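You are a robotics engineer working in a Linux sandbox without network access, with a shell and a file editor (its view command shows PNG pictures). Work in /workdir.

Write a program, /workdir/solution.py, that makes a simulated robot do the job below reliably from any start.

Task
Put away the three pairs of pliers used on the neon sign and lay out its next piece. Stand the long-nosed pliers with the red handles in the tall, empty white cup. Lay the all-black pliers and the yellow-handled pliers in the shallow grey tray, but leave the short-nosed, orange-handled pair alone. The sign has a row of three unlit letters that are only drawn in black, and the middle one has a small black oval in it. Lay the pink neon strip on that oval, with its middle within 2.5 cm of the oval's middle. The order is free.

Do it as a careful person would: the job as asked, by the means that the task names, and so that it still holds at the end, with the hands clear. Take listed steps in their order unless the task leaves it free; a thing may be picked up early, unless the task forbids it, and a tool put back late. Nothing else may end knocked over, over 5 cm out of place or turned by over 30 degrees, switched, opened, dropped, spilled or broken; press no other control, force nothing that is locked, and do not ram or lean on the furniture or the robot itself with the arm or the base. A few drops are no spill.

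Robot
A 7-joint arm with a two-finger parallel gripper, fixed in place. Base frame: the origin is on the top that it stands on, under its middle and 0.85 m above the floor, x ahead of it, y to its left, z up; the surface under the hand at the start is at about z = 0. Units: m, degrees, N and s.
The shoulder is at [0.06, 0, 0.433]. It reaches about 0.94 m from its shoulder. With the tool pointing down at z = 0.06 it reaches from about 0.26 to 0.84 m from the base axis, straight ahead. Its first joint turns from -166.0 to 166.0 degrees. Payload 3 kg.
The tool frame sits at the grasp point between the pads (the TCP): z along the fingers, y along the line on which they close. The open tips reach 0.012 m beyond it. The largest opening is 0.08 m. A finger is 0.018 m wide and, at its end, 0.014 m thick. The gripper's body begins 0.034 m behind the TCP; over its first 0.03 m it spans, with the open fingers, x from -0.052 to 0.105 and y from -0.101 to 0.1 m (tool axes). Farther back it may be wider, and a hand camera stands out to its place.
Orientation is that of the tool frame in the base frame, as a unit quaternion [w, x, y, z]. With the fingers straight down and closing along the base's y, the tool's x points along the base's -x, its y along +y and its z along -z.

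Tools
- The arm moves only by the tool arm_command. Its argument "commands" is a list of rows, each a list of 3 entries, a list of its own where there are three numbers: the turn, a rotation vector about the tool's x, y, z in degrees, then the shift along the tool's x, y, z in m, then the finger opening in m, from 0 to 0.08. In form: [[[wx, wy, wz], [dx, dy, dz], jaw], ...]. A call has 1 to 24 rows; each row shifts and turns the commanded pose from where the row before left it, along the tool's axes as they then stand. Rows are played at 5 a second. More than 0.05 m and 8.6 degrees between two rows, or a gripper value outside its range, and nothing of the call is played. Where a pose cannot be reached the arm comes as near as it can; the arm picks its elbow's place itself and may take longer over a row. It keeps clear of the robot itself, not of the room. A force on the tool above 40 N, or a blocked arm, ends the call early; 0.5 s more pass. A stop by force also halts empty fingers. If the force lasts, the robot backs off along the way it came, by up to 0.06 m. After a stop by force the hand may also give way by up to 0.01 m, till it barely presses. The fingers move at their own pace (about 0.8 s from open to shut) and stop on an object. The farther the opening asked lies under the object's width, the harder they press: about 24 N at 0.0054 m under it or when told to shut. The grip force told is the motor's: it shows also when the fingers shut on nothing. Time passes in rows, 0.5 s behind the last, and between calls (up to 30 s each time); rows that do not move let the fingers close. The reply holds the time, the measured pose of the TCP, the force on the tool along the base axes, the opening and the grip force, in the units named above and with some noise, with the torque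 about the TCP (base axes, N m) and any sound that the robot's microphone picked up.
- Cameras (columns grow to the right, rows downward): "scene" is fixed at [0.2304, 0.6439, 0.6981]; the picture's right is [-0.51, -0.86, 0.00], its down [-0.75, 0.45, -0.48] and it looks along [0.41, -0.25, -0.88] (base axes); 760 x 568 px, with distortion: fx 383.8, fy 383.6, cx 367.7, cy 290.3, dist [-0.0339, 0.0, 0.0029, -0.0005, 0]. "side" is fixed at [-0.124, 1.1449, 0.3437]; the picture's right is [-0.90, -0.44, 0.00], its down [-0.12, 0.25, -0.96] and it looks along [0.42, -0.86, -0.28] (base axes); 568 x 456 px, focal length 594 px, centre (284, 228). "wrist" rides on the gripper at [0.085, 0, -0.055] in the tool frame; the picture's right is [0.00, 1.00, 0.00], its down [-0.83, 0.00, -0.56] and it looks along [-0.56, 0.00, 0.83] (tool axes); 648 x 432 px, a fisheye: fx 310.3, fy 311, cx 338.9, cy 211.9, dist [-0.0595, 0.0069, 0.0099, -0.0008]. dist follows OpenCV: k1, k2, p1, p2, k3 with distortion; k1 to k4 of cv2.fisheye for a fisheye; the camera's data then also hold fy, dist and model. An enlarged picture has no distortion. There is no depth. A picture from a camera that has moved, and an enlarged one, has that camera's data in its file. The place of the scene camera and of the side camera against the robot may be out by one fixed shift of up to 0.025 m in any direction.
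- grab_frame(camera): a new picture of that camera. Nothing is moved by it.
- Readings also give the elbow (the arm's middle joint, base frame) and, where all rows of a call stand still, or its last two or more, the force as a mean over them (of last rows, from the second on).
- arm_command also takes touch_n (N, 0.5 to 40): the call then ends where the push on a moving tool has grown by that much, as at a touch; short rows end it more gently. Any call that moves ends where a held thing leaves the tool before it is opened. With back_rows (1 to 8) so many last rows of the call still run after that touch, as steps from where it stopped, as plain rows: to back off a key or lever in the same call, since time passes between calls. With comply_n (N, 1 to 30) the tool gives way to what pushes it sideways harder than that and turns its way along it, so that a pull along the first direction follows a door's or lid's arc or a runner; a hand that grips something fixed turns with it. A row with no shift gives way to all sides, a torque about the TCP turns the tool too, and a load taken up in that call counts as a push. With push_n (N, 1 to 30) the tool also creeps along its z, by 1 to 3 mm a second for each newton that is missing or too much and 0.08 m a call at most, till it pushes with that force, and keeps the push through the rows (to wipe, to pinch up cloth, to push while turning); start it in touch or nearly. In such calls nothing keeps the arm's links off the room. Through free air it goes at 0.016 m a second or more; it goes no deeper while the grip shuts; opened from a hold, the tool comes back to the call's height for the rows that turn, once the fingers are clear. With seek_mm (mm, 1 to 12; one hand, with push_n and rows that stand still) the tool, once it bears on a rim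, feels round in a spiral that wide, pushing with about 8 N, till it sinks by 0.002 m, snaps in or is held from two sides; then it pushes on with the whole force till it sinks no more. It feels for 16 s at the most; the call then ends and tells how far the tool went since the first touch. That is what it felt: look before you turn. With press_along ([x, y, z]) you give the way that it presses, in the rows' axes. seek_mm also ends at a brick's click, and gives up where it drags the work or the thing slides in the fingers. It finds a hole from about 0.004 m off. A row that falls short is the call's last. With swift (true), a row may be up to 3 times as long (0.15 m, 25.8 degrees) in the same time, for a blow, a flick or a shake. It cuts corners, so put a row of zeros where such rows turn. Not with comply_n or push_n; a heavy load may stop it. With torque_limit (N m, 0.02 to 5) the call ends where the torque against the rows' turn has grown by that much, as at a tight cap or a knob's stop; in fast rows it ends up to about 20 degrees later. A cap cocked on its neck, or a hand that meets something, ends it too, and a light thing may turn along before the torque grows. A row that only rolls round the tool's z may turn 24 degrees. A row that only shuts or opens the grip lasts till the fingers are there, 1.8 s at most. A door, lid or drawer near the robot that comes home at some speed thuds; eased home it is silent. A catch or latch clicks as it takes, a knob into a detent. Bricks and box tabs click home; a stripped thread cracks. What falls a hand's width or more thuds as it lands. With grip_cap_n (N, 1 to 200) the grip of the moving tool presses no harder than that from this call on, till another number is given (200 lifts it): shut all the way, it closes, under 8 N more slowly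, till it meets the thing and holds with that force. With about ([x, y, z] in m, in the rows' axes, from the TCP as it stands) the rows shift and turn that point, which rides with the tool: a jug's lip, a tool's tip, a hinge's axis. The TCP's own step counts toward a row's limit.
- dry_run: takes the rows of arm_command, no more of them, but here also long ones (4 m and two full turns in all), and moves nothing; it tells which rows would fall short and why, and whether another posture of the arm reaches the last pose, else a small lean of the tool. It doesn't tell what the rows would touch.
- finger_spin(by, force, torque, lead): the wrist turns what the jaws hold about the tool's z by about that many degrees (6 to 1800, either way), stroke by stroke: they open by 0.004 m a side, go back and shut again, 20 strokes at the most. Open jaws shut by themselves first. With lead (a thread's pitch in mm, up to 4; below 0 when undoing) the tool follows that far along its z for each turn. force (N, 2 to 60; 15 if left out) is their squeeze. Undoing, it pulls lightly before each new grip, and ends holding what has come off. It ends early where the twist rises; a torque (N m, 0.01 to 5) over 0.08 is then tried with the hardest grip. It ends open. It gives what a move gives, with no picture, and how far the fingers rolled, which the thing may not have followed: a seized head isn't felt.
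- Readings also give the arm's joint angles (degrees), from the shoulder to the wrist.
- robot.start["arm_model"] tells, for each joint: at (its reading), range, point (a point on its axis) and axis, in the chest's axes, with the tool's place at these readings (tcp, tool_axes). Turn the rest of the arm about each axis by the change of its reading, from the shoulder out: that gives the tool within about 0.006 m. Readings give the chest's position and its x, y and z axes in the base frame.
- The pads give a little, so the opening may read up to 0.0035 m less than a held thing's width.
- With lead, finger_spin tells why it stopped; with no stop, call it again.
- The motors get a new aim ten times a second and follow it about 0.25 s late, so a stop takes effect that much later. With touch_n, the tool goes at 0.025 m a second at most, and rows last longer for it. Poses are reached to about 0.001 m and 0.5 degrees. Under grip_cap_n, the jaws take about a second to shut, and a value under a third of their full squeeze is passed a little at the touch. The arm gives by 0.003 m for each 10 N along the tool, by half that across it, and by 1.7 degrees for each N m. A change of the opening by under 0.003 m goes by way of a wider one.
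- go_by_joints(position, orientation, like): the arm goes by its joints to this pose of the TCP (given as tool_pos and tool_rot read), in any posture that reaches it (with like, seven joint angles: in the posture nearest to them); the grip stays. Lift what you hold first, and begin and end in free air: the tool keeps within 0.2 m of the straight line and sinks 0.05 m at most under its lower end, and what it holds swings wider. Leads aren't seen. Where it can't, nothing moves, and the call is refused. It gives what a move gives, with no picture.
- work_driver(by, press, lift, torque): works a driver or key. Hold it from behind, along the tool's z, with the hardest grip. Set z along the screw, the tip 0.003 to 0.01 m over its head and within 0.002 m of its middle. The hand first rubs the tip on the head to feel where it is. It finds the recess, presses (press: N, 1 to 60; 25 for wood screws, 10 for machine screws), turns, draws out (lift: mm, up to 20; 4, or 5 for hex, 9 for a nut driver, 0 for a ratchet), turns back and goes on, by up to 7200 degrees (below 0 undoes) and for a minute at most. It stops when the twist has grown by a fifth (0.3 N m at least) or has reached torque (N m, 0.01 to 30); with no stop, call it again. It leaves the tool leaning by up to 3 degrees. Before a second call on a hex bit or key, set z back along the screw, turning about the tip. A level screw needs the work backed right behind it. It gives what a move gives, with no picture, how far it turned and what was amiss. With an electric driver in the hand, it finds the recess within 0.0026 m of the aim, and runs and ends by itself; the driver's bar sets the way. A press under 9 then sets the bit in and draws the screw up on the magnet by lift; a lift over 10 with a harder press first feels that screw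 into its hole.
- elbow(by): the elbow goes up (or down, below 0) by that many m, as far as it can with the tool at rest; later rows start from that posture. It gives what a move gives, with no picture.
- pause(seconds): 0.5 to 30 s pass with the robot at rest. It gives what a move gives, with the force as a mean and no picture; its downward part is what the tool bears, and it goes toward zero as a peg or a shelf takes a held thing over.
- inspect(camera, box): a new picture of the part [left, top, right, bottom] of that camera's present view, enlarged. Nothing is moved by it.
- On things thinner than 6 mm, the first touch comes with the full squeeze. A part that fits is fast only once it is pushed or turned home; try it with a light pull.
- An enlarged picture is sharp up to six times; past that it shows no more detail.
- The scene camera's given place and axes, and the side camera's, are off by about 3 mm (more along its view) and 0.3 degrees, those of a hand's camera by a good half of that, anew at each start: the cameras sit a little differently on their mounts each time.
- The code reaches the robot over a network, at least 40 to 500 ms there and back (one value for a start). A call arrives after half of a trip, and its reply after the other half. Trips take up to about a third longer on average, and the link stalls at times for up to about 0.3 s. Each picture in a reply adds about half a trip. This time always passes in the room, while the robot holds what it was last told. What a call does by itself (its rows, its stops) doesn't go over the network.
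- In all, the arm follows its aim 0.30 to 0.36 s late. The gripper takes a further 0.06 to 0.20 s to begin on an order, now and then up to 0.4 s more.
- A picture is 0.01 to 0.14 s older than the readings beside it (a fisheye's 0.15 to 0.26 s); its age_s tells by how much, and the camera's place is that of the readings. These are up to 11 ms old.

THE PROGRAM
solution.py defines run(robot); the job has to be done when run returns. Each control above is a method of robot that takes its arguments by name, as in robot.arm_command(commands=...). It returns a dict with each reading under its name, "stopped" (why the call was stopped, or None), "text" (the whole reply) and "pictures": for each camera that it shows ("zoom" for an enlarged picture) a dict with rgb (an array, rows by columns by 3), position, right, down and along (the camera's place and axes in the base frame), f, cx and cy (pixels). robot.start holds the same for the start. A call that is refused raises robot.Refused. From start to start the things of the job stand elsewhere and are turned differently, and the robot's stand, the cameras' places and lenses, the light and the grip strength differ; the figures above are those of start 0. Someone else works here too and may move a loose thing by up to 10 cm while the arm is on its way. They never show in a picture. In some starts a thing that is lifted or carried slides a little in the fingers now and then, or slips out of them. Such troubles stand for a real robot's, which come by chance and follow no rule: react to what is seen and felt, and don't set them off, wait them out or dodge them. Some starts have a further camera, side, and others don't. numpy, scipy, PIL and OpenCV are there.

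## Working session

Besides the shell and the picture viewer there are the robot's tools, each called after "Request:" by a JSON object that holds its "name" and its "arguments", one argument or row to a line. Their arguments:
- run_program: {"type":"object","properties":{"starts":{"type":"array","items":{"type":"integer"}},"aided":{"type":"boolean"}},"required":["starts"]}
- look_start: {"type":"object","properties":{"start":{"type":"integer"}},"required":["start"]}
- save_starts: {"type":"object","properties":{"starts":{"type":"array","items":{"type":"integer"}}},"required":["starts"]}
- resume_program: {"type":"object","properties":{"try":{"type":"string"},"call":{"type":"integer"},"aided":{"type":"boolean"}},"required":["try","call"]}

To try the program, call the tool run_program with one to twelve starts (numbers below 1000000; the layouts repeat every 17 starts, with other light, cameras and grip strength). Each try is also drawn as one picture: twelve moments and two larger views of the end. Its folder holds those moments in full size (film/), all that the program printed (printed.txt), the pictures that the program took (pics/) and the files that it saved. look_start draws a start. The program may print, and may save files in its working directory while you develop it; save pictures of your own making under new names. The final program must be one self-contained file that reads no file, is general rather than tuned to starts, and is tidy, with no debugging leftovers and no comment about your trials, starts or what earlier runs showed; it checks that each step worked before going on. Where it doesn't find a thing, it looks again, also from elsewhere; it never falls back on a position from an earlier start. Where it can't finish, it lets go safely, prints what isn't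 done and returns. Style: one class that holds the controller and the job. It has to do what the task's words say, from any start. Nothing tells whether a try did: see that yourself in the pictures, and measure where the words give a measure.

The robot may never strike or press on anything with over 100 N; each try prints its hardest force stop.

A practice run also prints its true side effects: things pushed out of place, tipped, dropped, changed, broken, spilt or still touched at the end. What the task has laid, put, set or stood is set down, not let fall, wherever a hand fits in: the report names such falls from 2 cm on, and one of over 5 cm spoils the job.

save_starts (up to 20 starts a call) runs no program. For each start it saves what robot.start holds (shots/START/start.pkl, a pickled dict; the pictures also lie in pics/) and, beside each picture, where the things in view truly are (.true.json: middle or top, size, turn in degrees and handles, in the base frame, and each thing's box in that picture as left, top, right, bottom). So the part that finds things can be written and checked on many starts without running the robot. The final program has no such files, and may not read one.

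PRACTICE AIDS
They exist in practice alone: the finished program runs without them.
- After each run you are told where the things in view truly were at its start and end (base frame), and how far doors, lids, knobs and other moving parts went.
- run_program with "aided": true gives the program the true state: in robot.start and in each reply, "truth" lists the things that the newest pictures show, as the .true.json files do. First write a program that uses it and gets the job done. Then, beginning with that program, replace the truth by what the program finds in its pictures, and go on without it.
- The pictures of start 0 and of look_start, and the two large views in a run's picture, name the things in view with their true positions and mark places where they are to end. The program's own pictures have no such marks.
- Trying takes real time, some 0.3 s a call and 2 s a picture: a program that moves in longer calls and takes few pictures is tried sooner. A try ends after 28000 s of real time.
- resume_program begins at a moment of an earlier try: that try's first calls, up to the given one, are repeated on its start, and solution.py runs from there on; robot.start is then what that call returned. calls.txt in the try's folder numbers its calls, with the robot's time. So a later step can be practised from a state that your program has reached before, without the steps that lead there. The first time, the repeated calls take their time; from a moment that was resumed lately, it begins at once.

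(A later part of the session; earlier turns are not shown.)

```bash
cd /workdir && sed -n 520,1000p solution.py
```

```text
        pose = changed(change)
        return quality * (name not in GOALS or self.has_colour(picture, name, layers[0], pose)), pose

    def has_colour(self, picture, name, layer, pose):
        """Whether the outline at this pose is filled with the thing's colour, and if black, is not another pair's."""
        inside, outside = (laid(opened(layer.points + depth * layer.normals, layer.points, pose[3]), pose)[None]
                           for depth in (0.003, -0.003))
        if layer.cue != "dark":
            return np.mean(np.abs(wrapped(self.sample(picture, "hue", inside) - HUES[name])) < 16) > 0.5
        background = np.median(np.nan_to_num(self.sample(picture, "dark", outside)))
        apart = np.median(cKDTree(self.outlines(name)).query(ground(inside))[0])
        return apart > 0.004 and np.mean(self.sample(picture, "dark", inside) > background + 0.28) > 0.75

    def match(self, picture, name, centre, span, gape=0, upturned=False):
        """The score and pose of the likeliest place of a thing within span of a centre."""
        starts = self.candidates(picture, name, centre, span, gape, upturned)
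        return max((self.fit(picture, name, start) for start in starts), key=lambda entry: entry[0])

    def spot(self, picture, name, centre, span):
        """Notes a thing's pose if the picture shows it within span of a centre."""
        best, gapes = (0, None), (0, 8, 16, 24, 32) if name in HANDLES else (0,)
        for gape, upturned in product(gapes, range(1 + (name in TWO_FACED))):
            best = max(best, self.match(picture, name, centre, span, gape, upturned), key=lambda entry: entry[0])
            if best[0] > SURE[name] + 0.08:
                break
        if best[0] < SURE[name]:
            return False
        self.poses[name], self.leads[name] = best[1], [best[1]]
        return True

    def spot_again(self, picture, name):
        """Refines a thing's pose from a close picture; tells whether it is still there."""
        known = self.poses[name]
        starts = [known] + self.candidates(picture, name, known, 0.02, known[3], known[4])
        found = [self.fit(picture, name, start) for start in starts if abs(wrapped(start[2] - known[2])) < 12]
        quality, pose = max(found, key=lambda entry: entry[0])
        if quality > SURE[name] - 0.12:
            self.poses[name] = pose
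        return quality > SURE[name] - 0.12

    def spot_neighbours(self, picture, name, centre):
        for other in ("tray", *GOALS):
            if other not in (name, self.held) and other in self.poses:
                if np.linalg.norm(ground(self.poses[other]) - ground(centre)) < 0.25:
                    self.spot(picture, other, self.poses[other], 0.12)

    def look_at(self, point, height, side=0):
        """A picture of a point from a camera at that height, past the side of a held thing; None if out of reach."""
        yaws, pitches = np.array(list(product((0, -30, 30), (20, 10, 0, -10, -20, 32)))).T
        axes = downward(azimuth(point) + side + yaws, pitches)
        rays = axes @ turn("y", 8 - CAMERA_PITCH) @ [0, 0.55 if self.held else 0, 1]
        places = point + rays * (height - point[2]) / rays[:, 2:] - axes @ CAMERA
        for k in np.flatnonzero(self.reachable(places, axes, places[:, 2], places[:, 2].clip(SWING_HEIGHT + 0.08))):
            self.travel(places[k], axes[k])
            return self.photograph()
        return None

    def spot_tubes(self, pictures, centre):
        """Notes the lit tubes round a place: unlike a reflection they shine at one spot in both pictures."""
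        ticks = np.arange(-75, 76) * 0.002
        grid = np.dstack([*np.meshgrid(centre[0] + ticks, centre[1] + ticks), np.full((len(ticks),) * 2, 0.015)])
        before, now = (np.uint8(self.sample(picture, "light", grid) > np.percentile(picture["light"], 99.5) - 0.17)
                       for picture in pictures)
        lit = cv2.morphologyEx(now & cv2.dilate(before, np.ones((3, 3))), cv2.MORPH_OPEN, np.ones((2, 2)))
        self.tubes = ground(grid[lit > 0])

    def survey(self, names, sweep):
        """Looks over the bench from high up and notes where each thing may be, likeliest first."""
        found = {name: [] for name in names}
        for radius, angle in sweep:
            centre = SHOULDER + radius * heading(angle)
            picture = self.look_at(centre, 0.62)
            for name in names if picture else ():
                faces = range(1 + (name in TWO_FACED and name in self.homes))
                found[name] += [self.match(picture, name, centre, 0.45, 0, upturned) for upturned in faces]
        for name in names:
            ranked = sorted(found[name], key=lambda entry: -entry[0])
            self.leads[name] = [pose for quality, pose in ranked[:3] if quality > SURE[name] - 0.15]
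            if ranked and ranked[0][0] > SURE[name]:
                self.poses[name] = ranked[0][1]

    def locate(self, name):
        """Finds a thing from close by, searching anew if it is not where it was; gives the picture."""
        level = CUP_HEIGHT * (name == "cup")
        for sweep in (None,) if self.held else (None, *SWEEPS):
            if sweep:
                self.survey([name], sweep)
            for side, lead in product((0, 45), self.leads[name]):
                picture = self.look_at(ground(lead) + level * UP, LOOK_HEIGHTS.get(name, 0.33), side)
                if not picture:
                    continue
                if self.spot(picture, name, lead, 0.2) or name in self.poses and self.spot_again(picture, name):
                    return picture
        raise LookupError(f"nothing like the {name} one was found")

    def hold_scores(self, picture, name, grasp, changes):
        """How well the picture bears out a grasp under rows of changes: station, offset, height, pitch, flip, gape."""
        holds = changes + [grasp.station, grasp.offset, grasp.height, grasp.pitch, grasp.flip, grasp.gape]
        spins = self.axes @ np.swapaxes(downward(holds[:, 4], holds[:, 3]), -1, -2)
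        shifts = self.place - (spins @ holds[:, :3, None])[..., 0]
        quality = self.agreement(picture, self.layers(name, grasp.upturned), spins, shifts, holds[:, 5])
        return quality - np.abs(changes) @ [2, 0, 12, 0.003, 0, 0]

    def settled_grasp(self, picture, name, grasp):
        """A grasp of one handle as the picture shows it, for the fingers turn such pliers and spread them."""
        score = partial(self.hold_scores, picture, name, grasp)
        changes = np.array(list(product([0], np.arange(-8, 9) * 0.0015, [0], [0], range(-21, 22, 3), range(0, 25, 4))))
        change = self.climb(score, changes[np.argmax(score(changes))], np.array([0, MM, 0, 0, 1, 1.5]))[1]
        return grasp._replace(offset=grasp.offset + change[1], flip=grasp.flip + change[4], gape=change[5])

    def gauged_grasp(self, picture, name, grasp):
        """The grasp as the picture shows it, for the thing may slide or tip; None if it is not in the fingers."""
        score = partial(self.hold_scores, picture, name, grasp)
        slides, shifts = np.arange(-10, 11) * 0.003, np.arange(-2, 3) * 0.0012
        changes = np.array(list(product(slides, shifts, (0, -0.003, 0.003), range(-60, 61, 5), [0], [0])))
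        level = self.climb(score, np.zeros(6), np.array([2 * MM, MM, 0, 0, 1, 0]))
        free = self.climb(score, changes[np.argmax(score(changes))], np.array([MM, MM, MM, 1.5, 1, 0]))
        quality, (slid, _, sunk, tipped, _, _) = free if free[0] > level[0] + 0.08 else level
        if quality < 0.4:
            return None
        return grasp._replace(station=grasp.station + slid, pitch=grasp.pitch + tipped, height=grasp.height + sunk)

    def rim_is_round_hand(self):
        """Whether the cup's rim, seen from just above it, is still where the hand is going down."""
        picture, rim = self.photograph(), ring(CUP_RADIUS)
        layer = Layer("lines", rim[:, :3] + CUP_HEIGHT * UP, rim[:, 3:], np.ones(len(rim)))
        shifts = np.array(list(product(np.arange(-12, 13) * MM, np.arange(-12, 13) * MM, (-0.002, 0, 0.002))))
        return self.agreement(picture, [layer], np.eye(3), ground(self.poses["cup"]) + shifts).max() > 0.52

    def handles_in_cup(self, picture):
        """The share of the cup's white inner wall that something dark or red hides."""
        cup, rim = ground(self.poses["cup"]), ring(CUP_RADIUS - 0.004)
        facing = rim[rim[:, 3:] @ (picture["position"] - cup) > -0.035, :3]
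        levels = CUP_HEIGHT - np.linspace(0.004, 0.07, 16)
        shades = self.sample(picture, "white", cup + facing + levels[:, None, None] * UP)
        return np.mean(shades < np.median(shades, axis=1, keepdims=True) - 0.6)

    # ---------------------------------------------------------------- planning

    @staticmethod
    def likeness(grasp, miss):
        """How much a grasp is like one that failed; if that was stopped high up, the hand's body counts."""
        if miss.height > 0.04:
            bodies = [hold.station + 0.055 * np.cos(np.radians(hold.flip)) * np.tan(np.radians(hold.pitch))
                      for hold in (grasp, miss)]
            return 9 * max(0, 1 - np.ptp(bodies) / 0.035) + 2 * (miss.flip == grasp.flip)
        same_spot = abs(miss.station - grasp.station) + abs(miss.offset - grasp.offset) < 0.005
        return 2 * same_spot + (miss.flip == grasp.flip) + (abs(miss.jaw - grasp.jaw) < MM)

    def rated_grasps(self, name):
        """All grasps with their merit, best first: room for the fingers counts most."""
        pose, rated = self.poses[name], []
        obstacles, bodies = self.obstacles(name), (self.body(name, pose[3]), self.body(name, 0))
        holds = [(station, 0, 0.4 * rank) for rank, station in enumerate(STATIONS[name])]
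        for station, side, drawback in holds + [(station, side, 4.5) for station, side in MAKESHIFTS[name]]:
            across, shut = (body[(np.abs(body[:, 0] - station * MM) < 0.01) & (body[:, 1] * side >= 0), 1]
                            for body in bodies)
            middle = (across.min() + across.max()) / 2
            slacks = (0.003, 0.004, 0.005) if side else (0.003, 0.004, 0.005, 0.006, 0.008)
            for (steepness, pitch), flip, slack in product(enumerate(PITCHES[name]), (0, 180), slacks):
                grasp = Grasp(station * MM, middle, flip, pitch, np.ptp(shut), np.ptp(across) + 2 * slack)
                room = obstacles.query(laid(self.footprint(grasp), pose))[0].min()
                missed = sum(self.likeness(grasp, miss) for miss in self.misses[name])
                detour = 6 * (name == "red" and not self.suits_cup(name, grasp))
                merit = min(room, slack, 0.005) / MM - 5 * (room < 0.0025) - 10 * slack
                merit -= max(drawback, detour) + steepness + flip / 120 + missed
                if grasp.jaw <= 0.08 and not (side and pose[3] > 12):
                    rated.append((merit, grasp))
        return sorted(rated, reverse=True)

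    def plan_grasp(self, name):
        """The best grasp from which the thing can also be put in its place."""
        rated, best = self.rated_grasps(name), {}
        places, axes = map(np.array, zip(*[self.hand_at(self.poses[name], grasp) for _, grasp in rated]))
        usable = self.reachable(places, axes, 0.015, HOVER, SWING_HEIGHT + 0.04)
        for merit, grasp in compress(rated, usable & self.clear_of_cup(places, axes)):
            best.setdefault((grasp.flip, grasp.pitch, self.suits_cup(name, grasp)), (merit, grasp))
        plans = []
        for merit, grasp in best.values():
            if plans and merit < max(plans)[0] - 4:
                break
            release = self.plan_insertion(grasp) if self.suits_cup(name, grasp) else self.plan_release(name, grasp)
            if release:
                plans.append((merit + 0.2 * release.merit, grasp))
        if not plans:
            raise LookupError("no grasp is within reach")
        return max(plans)[1]

    @staticmethod
    def suits_cup(name, grasp):
        """Whether pliers held like this can be turned nose down, in the camera's view, and reach the cup's floor."""
        by_both_ends = grasp.station < -0.068 and abs(grasp.offset) < 0.005
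        return name == "red" and by_both_ends and grasp.flip == 180 and grasp.pitch > PLIERS_LEAN - 92

    def tray_poses(self, name, grasp):
        """Poses in which pliers and the open fingers fit into the tray, with the points that they cover."""
        tray, body = self.poses["tray"], self.body(name, grasp.gape)
        spots = np.array(list(product(np.arange(-9, 10) * 0.009, np.arange(-9, 10) * 0.006, [0], range(0, 360, 30))))
        yaws, middle = tray[2] + spots[:, 3], (body[:, 0].min() + body[:, 0].max()) / 2
        poses = laid(spots[:, :3], tray) - middle * heading(yaws) + np.outer(yaws, UP)
        points = laid(np.vstack([body, self.footprint(grasp)])[::2], poses)
        fits = self.room_in_tray(points) > 0.004
        return poses[fits], points[fits]

    def reach_left(self, points, other):
        """For each set of covered points, how far the arm must still reach to lay the other pliers beside it."""
        grasp = Grasp(STATIONS[other][0] * MM, 0, 0, 0, 0.045, 0.06)
        poses, other_points = self.tray_poses(other, grasp)

        def cells(covered):
            columns, rows = np.moveaxis(np.int32((covered[..., :2] - self.poses["tray"][:2]) / 0.01 + 20), -1, 0)
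            marks = np.zeros((len(covered), 40, 40), np.float32)
            for right, up in product((0, 1), (0, 1)):
                marks[np.arange(len(covered))[:, None], rows + up, columns + right] = 1
            return marks.reshape(len(covered), -1)

        reaches = np.linalg.norm(self.hand_at(poses, grasp)[0] - SHOULDER, axis=1)
        return np.where(cells(points) @ cells(other_points).T > 0, 1, reaches).min(axis=1)

    def plan_release(self, name, grasp, at_home=False):
        """The best way to lay a thing in its place or where it first lay, leaning the hand if that is far; or None."""
        in_tray = GOALS[name] == "tray" and not at_home
        if in_tray:
            poses, points = self.tray_poses(name, grasp)
        else:
            turns = np.outer(np.arange(0, 360, 30), np.eye(5)[2])
            poses = self.poses["letter"] + turns if name == "pink" and not at_home else self.homes[name][None]
            points = laid(np.vstack([self.body(name, grasp.gape), self.footprint(grasp)]), poses)
        places, axes = self.hand_at(poses, grasp)
        room, reach = self.obstacles(name).query(points)[0].min(axis=1), np.linalg.norm(places - SHOULDER, axis=1)
        merit = -np.abs(wrapped(poses[:, 2] + grasp.flip - azimuth(places))) / 90 - 30 * (room < 0.004)
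        if in_tray:
            other = "yellow" if name == "black" else "black"
            if other not in self.poses or self.room_in_tray(ground(self.poses[other])[None]) < 0:
                reach = np.maximum(reach, self.reach_left(points, other))
        merit += room.clip(0, 0.012) / MM - 20 * (reach - 0.6) - 250 * (reach - EASY_REACH).clip(0)
        outward, leans = heading(azimuth(places)), np.array([0, 4, 8, 12, 16])
        lifts = np.outer(((places[:, None] - points) @ outward[..., None]).max(axis=(1, 2)), np.sin(np.radians(leans)))
        merits = merit[:, None] - 0.4 * lifts / MM
        options = np.argwhere(lifts < 0.016)
        options = options[np.argsort(-merits[tuple(options.T)])]
        for start in range(0, len(options), 200):
            k, lean = options[start:start + 200].T
            tilts = Rotation.from_rotvec(leans[lean, None] * np.cross(outward[k], UP), degrees=True)
            leaning = tilts.as_matrix() @ axes[k]
            heights = grasp.height + lifts[k, lean]
            usable = self.reachable(places[k], leaning, heights, HOVER) & self.clear_of_cup(places[k], leaning)
            for n in np.flatnonzero(usable):
                return Release(merits[k[n], lean[n]], places[k[n]], leaning[n], heights[n])
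        return None

    def plan_insertion(self, grasp):
        """The best way to bring the held pliers nose down onto the floor of the cup, or None."""
        cup = ground(self.poses["cup"])
        height = FLOOR_HEIGHT + (HEADS["red"][1] * MM - grasp.station) * np.sin(np.radians(PLIERS_LEAN))
        ways = azimuth(cup) + np.array([80, 65, 95, 50, -80, -65, -50, 35, -35])
        axes, places = downward(ways, grasp.pitch - PLIERS_LEAN), cup - CUP_SETBACK * heading(ways)
        usable = self.reachable(places, axes, height, height + CUP_HEIGHT + 0.025)
        return next((Release(16, places[k], axes[k], height) for k in np.flatnonzero(usable)), None)

    # ---------------------------------------------------------------- the job

    def pick(self, name):
        self.set_jaw(0.08)
        if GOALS[name] not in self.poses or name == "red":
            picture = self.locate(GOALS[name])
            if name == "red" and self.is_done(name, picture):
                return
        before, picture = self.poses.get(name), self.locate(name)
        if before is None or np.linalg.norm(ground(self.poses[name] - before)) > 0.015:
            self.misses[name] = []
        self.homes.setdefault(name, self.poses[name])
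        self.spot_neighbours(picture, name, self.poses[name])
        for _ in range(2):
            grasp = self.plan_grasp(name)
            place, axes = self.hand_at(self.poses[name], grasp)
            try:
                self.travel(place + HOVER * UP, axes)
            except (RuntimeError, self.robot.Refused):
                self.misses[name].append(grasp._replace(height=self.place[2]))
                raise
            close_up = self.photograph()
            if not self.spot_again(close_up, name):
                self.misses[name].append(grasp._replace(station=1))
                raise RuntimeError("it is no longer where it was")
            self.spot_tubes((picture, close_up), place)
            grasp = self.plan_grasp(name)
            if self.hand_at(self.poses[name], grasp)[1][:, 1] @ axes[:, 1] > 0:
                break
        else:
            raise RuntimeError("no grasp is sure")
        place, axes = self.hand_at(self.poses[name], grasp)
        self.jaw = float(grasp.jaw)
        if not self.slide(place + HOVER * UP, axes):
            raise RuntimeError("the arm was stopped on its way")
        hold = self.grip(name, grasp, place, axes)
        if hold is None:
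            self.misses[name].append(grasp._replace(height=self.place[2]))
            self.let_go(grasp.jaw)
            raise RuntimeError("the fingers did not get round it")
        self.held, self.grasp, self.misses[name] = name, hold, []
        self.slide(self.place + 0.03 * UP, step=0.01)

    def grip(self, name, grasp, place, axes):
        """Goes down and shuts the fingers; gives the hold if depth, opening and picture all bear it out."""
        misses = len(self.misses[name])
        if self.lower(place, axes, grasp.height, 4) > 0.023 + 0.005 * min(misses, 8):
            return None
        self.set_jaw(0.0)
        width = self.reading["width"]
        if not max(0.003, grasp.width - 0.014) < width < min(grasp.width + 0.005, grasp.jaw - 0.003):
            return None
        hold = grasp._replace(jaw=width + 0.012, height=self.place[2], upturned=self.poses[name][4])
        picture = self.photograph()
        if abs(hold.offset) > 0.005:
            hold = self.settled_grasp(picture, name, hold)
        seen = self.gauged_grasp(picture, name, hold)
        if seen and abs(seen.station - hold.station) < 0.012:
            return seen
        return hold if misses > 2 else None

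    def let_go(self, width):
        self.held = None
        self.set_jaw(min(width, 0.08))
        self.slide(self.place + 0.02 * UP, step=0.01)
        self.rise(HOVER)

    def release(self):
        self.leads[self.held] = [self.place]
        self.poses.pop(self.held)
        self.let_go(self.grasp.jaw)

    def corrected(self, plan, picture):
        """The plan's place, axes and height, amended for how the held thing has slid or tipped on the way."""
        before = self.grasp
        self.grasp = self.gauged_grasp(picture, self.held, before) or before
        lengthwise = plan.axes @ downward(before.flip, before.pitch)[0]
        shift = (self.grasp.station - before.station) * lengthwise
        tip = np.clip(self.grasp.pitch, -15, 40) - np.clip(before.pitch, -15, 40)
        return plan.place + ground(shift), plan.axes @ turn("y", tip), plan.height + shift[2]

    def lay(self, name, leeway):
        """Sets the held thing down in the tray or on the oval."""
        plan = self.plan_release(name, self.grasp._replace(pitch=np.clip(self.grasp.pitch, -15, 40)))
        if plan is None:
            raise RuntimeError("there is no free place within reach")
        self.travel(plan.place + (plan.height + OVER_FLAT) * UP, plan.axes)
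        place, axes, height = self.corrected(plan, self.photograph())
        if self.lower(place, axes, height, 3) > height + 0.008 + leeway:
            self.rise(HOVER)
            self.spot_neighbours(self.locate(GOALS[name]), name, place)
            raise RuntimeError("something is in the way")
        self.release()

    def stand_in_cup(self):
        """Brings the held pliers nose down into the cup, watching that its rim is round them, and lets go."""
        plan = self.plan_insertion(self.grasp)
        if plan is None:
            raise LookupError("the cup is out of reach")
        above = plan.place + (plan.height + CUP_HEIGHT + 0.025) * UP
        self.travel(above, plan.axes)
        place, axes, height = self.corrected(plan, self.photograph())
        if not (self.slide(place + (height + 0.07) * UP, axes, 0.005, touch=2.5) and self.rim_is_round_hand()
                and self.lower(place, axes, height, 3) < height + 0.02):
            self.slide(above, axes, 0.01)
            self.locate("cup")
            raise RuntimeError("the nose did not go into the cup")
        self.slide(self.place + 0.003 * UP)
        self.held = None
        self.poses.pop("red")
        self.leads["red"] = [place]
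        self.set_jaw(self.grasp.jaw + 0.003)
        self.slide(self.place - 0.06 * axes[:, 2] + 0.02 * UP, step=0.01)
        self.rise(above[2])

    def put_back(self):
        """Sets the held thing down where it first lay or, failing that, right under the hand."""
        plan = self.plan_release(self.held, self.grasp, at_home=True)
        if plan:
            with suppress(RuntimeError, self.robot.Refused):
                self.travel(plan.place + (plan.height + OVER_FLAT) * UP, plan.axes)
        for _ in range(3 * bool(self.held)):  # a shift in the fingers feels like a touch, but only once
            self.slide(self.place + 0.006 * UP)
            if self.lower(ground(self.place), self.axes, self.grasp.height, 3) < self.grasp.height + 0.015:
                break
        if self.held:
            self.release()

    def is_done(self, name, picture):
        """Whether a fresh picture of its place shows the thing there."""
        goal = self.poses[GOALS[name]]
        if name == "red":
            return self.handles_in_cup(picture) > 0.02
        if not self.spot(picture, name, goal, 0.15):
            return False
        pose = self.poses[name]
        if name == "pink":
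            return np.linalg.norm(ground(pose - goal)) < 0.01
        return self.room_in_tray(laid(self.body(name, pose[3]), pose)) > -0.006

    def put_away(self, name, attempt):
        """One go at a step, from wherever the last one left off; tells whether the thing is now in its place."""
        if not self.held:
            self.pick(name)
        if not self.held:
            return True
        if self.suits_cup(name, self.grasp):
            self.stand_in_cup()
        elif name == "red":
            self.put_back()
            return False
        else:
            self.lay(name, leeway=0.004 * attempt)
        self.set_jaw(0.08)
        return self.is_done(name, self.locate(GOALS[name]))

    def see_to(self, name):
        for attempt in range(TRIES):
            try:
                if self.put_away(name, attempt):
                    return
            except (RuntimeError, self.robot.Refused) as trouble:
                print(f"{STEPS[name]}: {trouble}")
            except LookupError as trouble:
                print(f"{STEPS[name]}: {trouble}")
                break
        if self.held:
            with suppress(RuntimeError, self.robot.Refused):
                self.put_back()

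    def undone(self):
        names = []
        for goal in ("letter", "tray", "cup"):
            waiting = [name for name in GOALS if GOALS[name] == goal]
            with suppress(RuntimeError, LookupError, self.robot.Refused):
                picture = self.locate(goal)
                waiting = [name for name in waiting if not self.is_done(name, picture)]
            names += waiting
        return [name for name in GOALS if name in names]

    def work(self):
        with suppress(RuntimeError, self.robot.Refused):
            self.survey(list(SURE), SWEEPS[0])
        self.homes, waiting = dict(self.poses), list(GOALS)
        for _ in range(ROUNDS):
            for name in waiting:
                self.see_to(name)
            waiting = self.undone()
            if not waiting:
                break
        print("Not done: " + ", ".join(STEPS[name] for name in waiting) if waiting else "All done.")


def run(robot):
    SignBench(robot).work()
```

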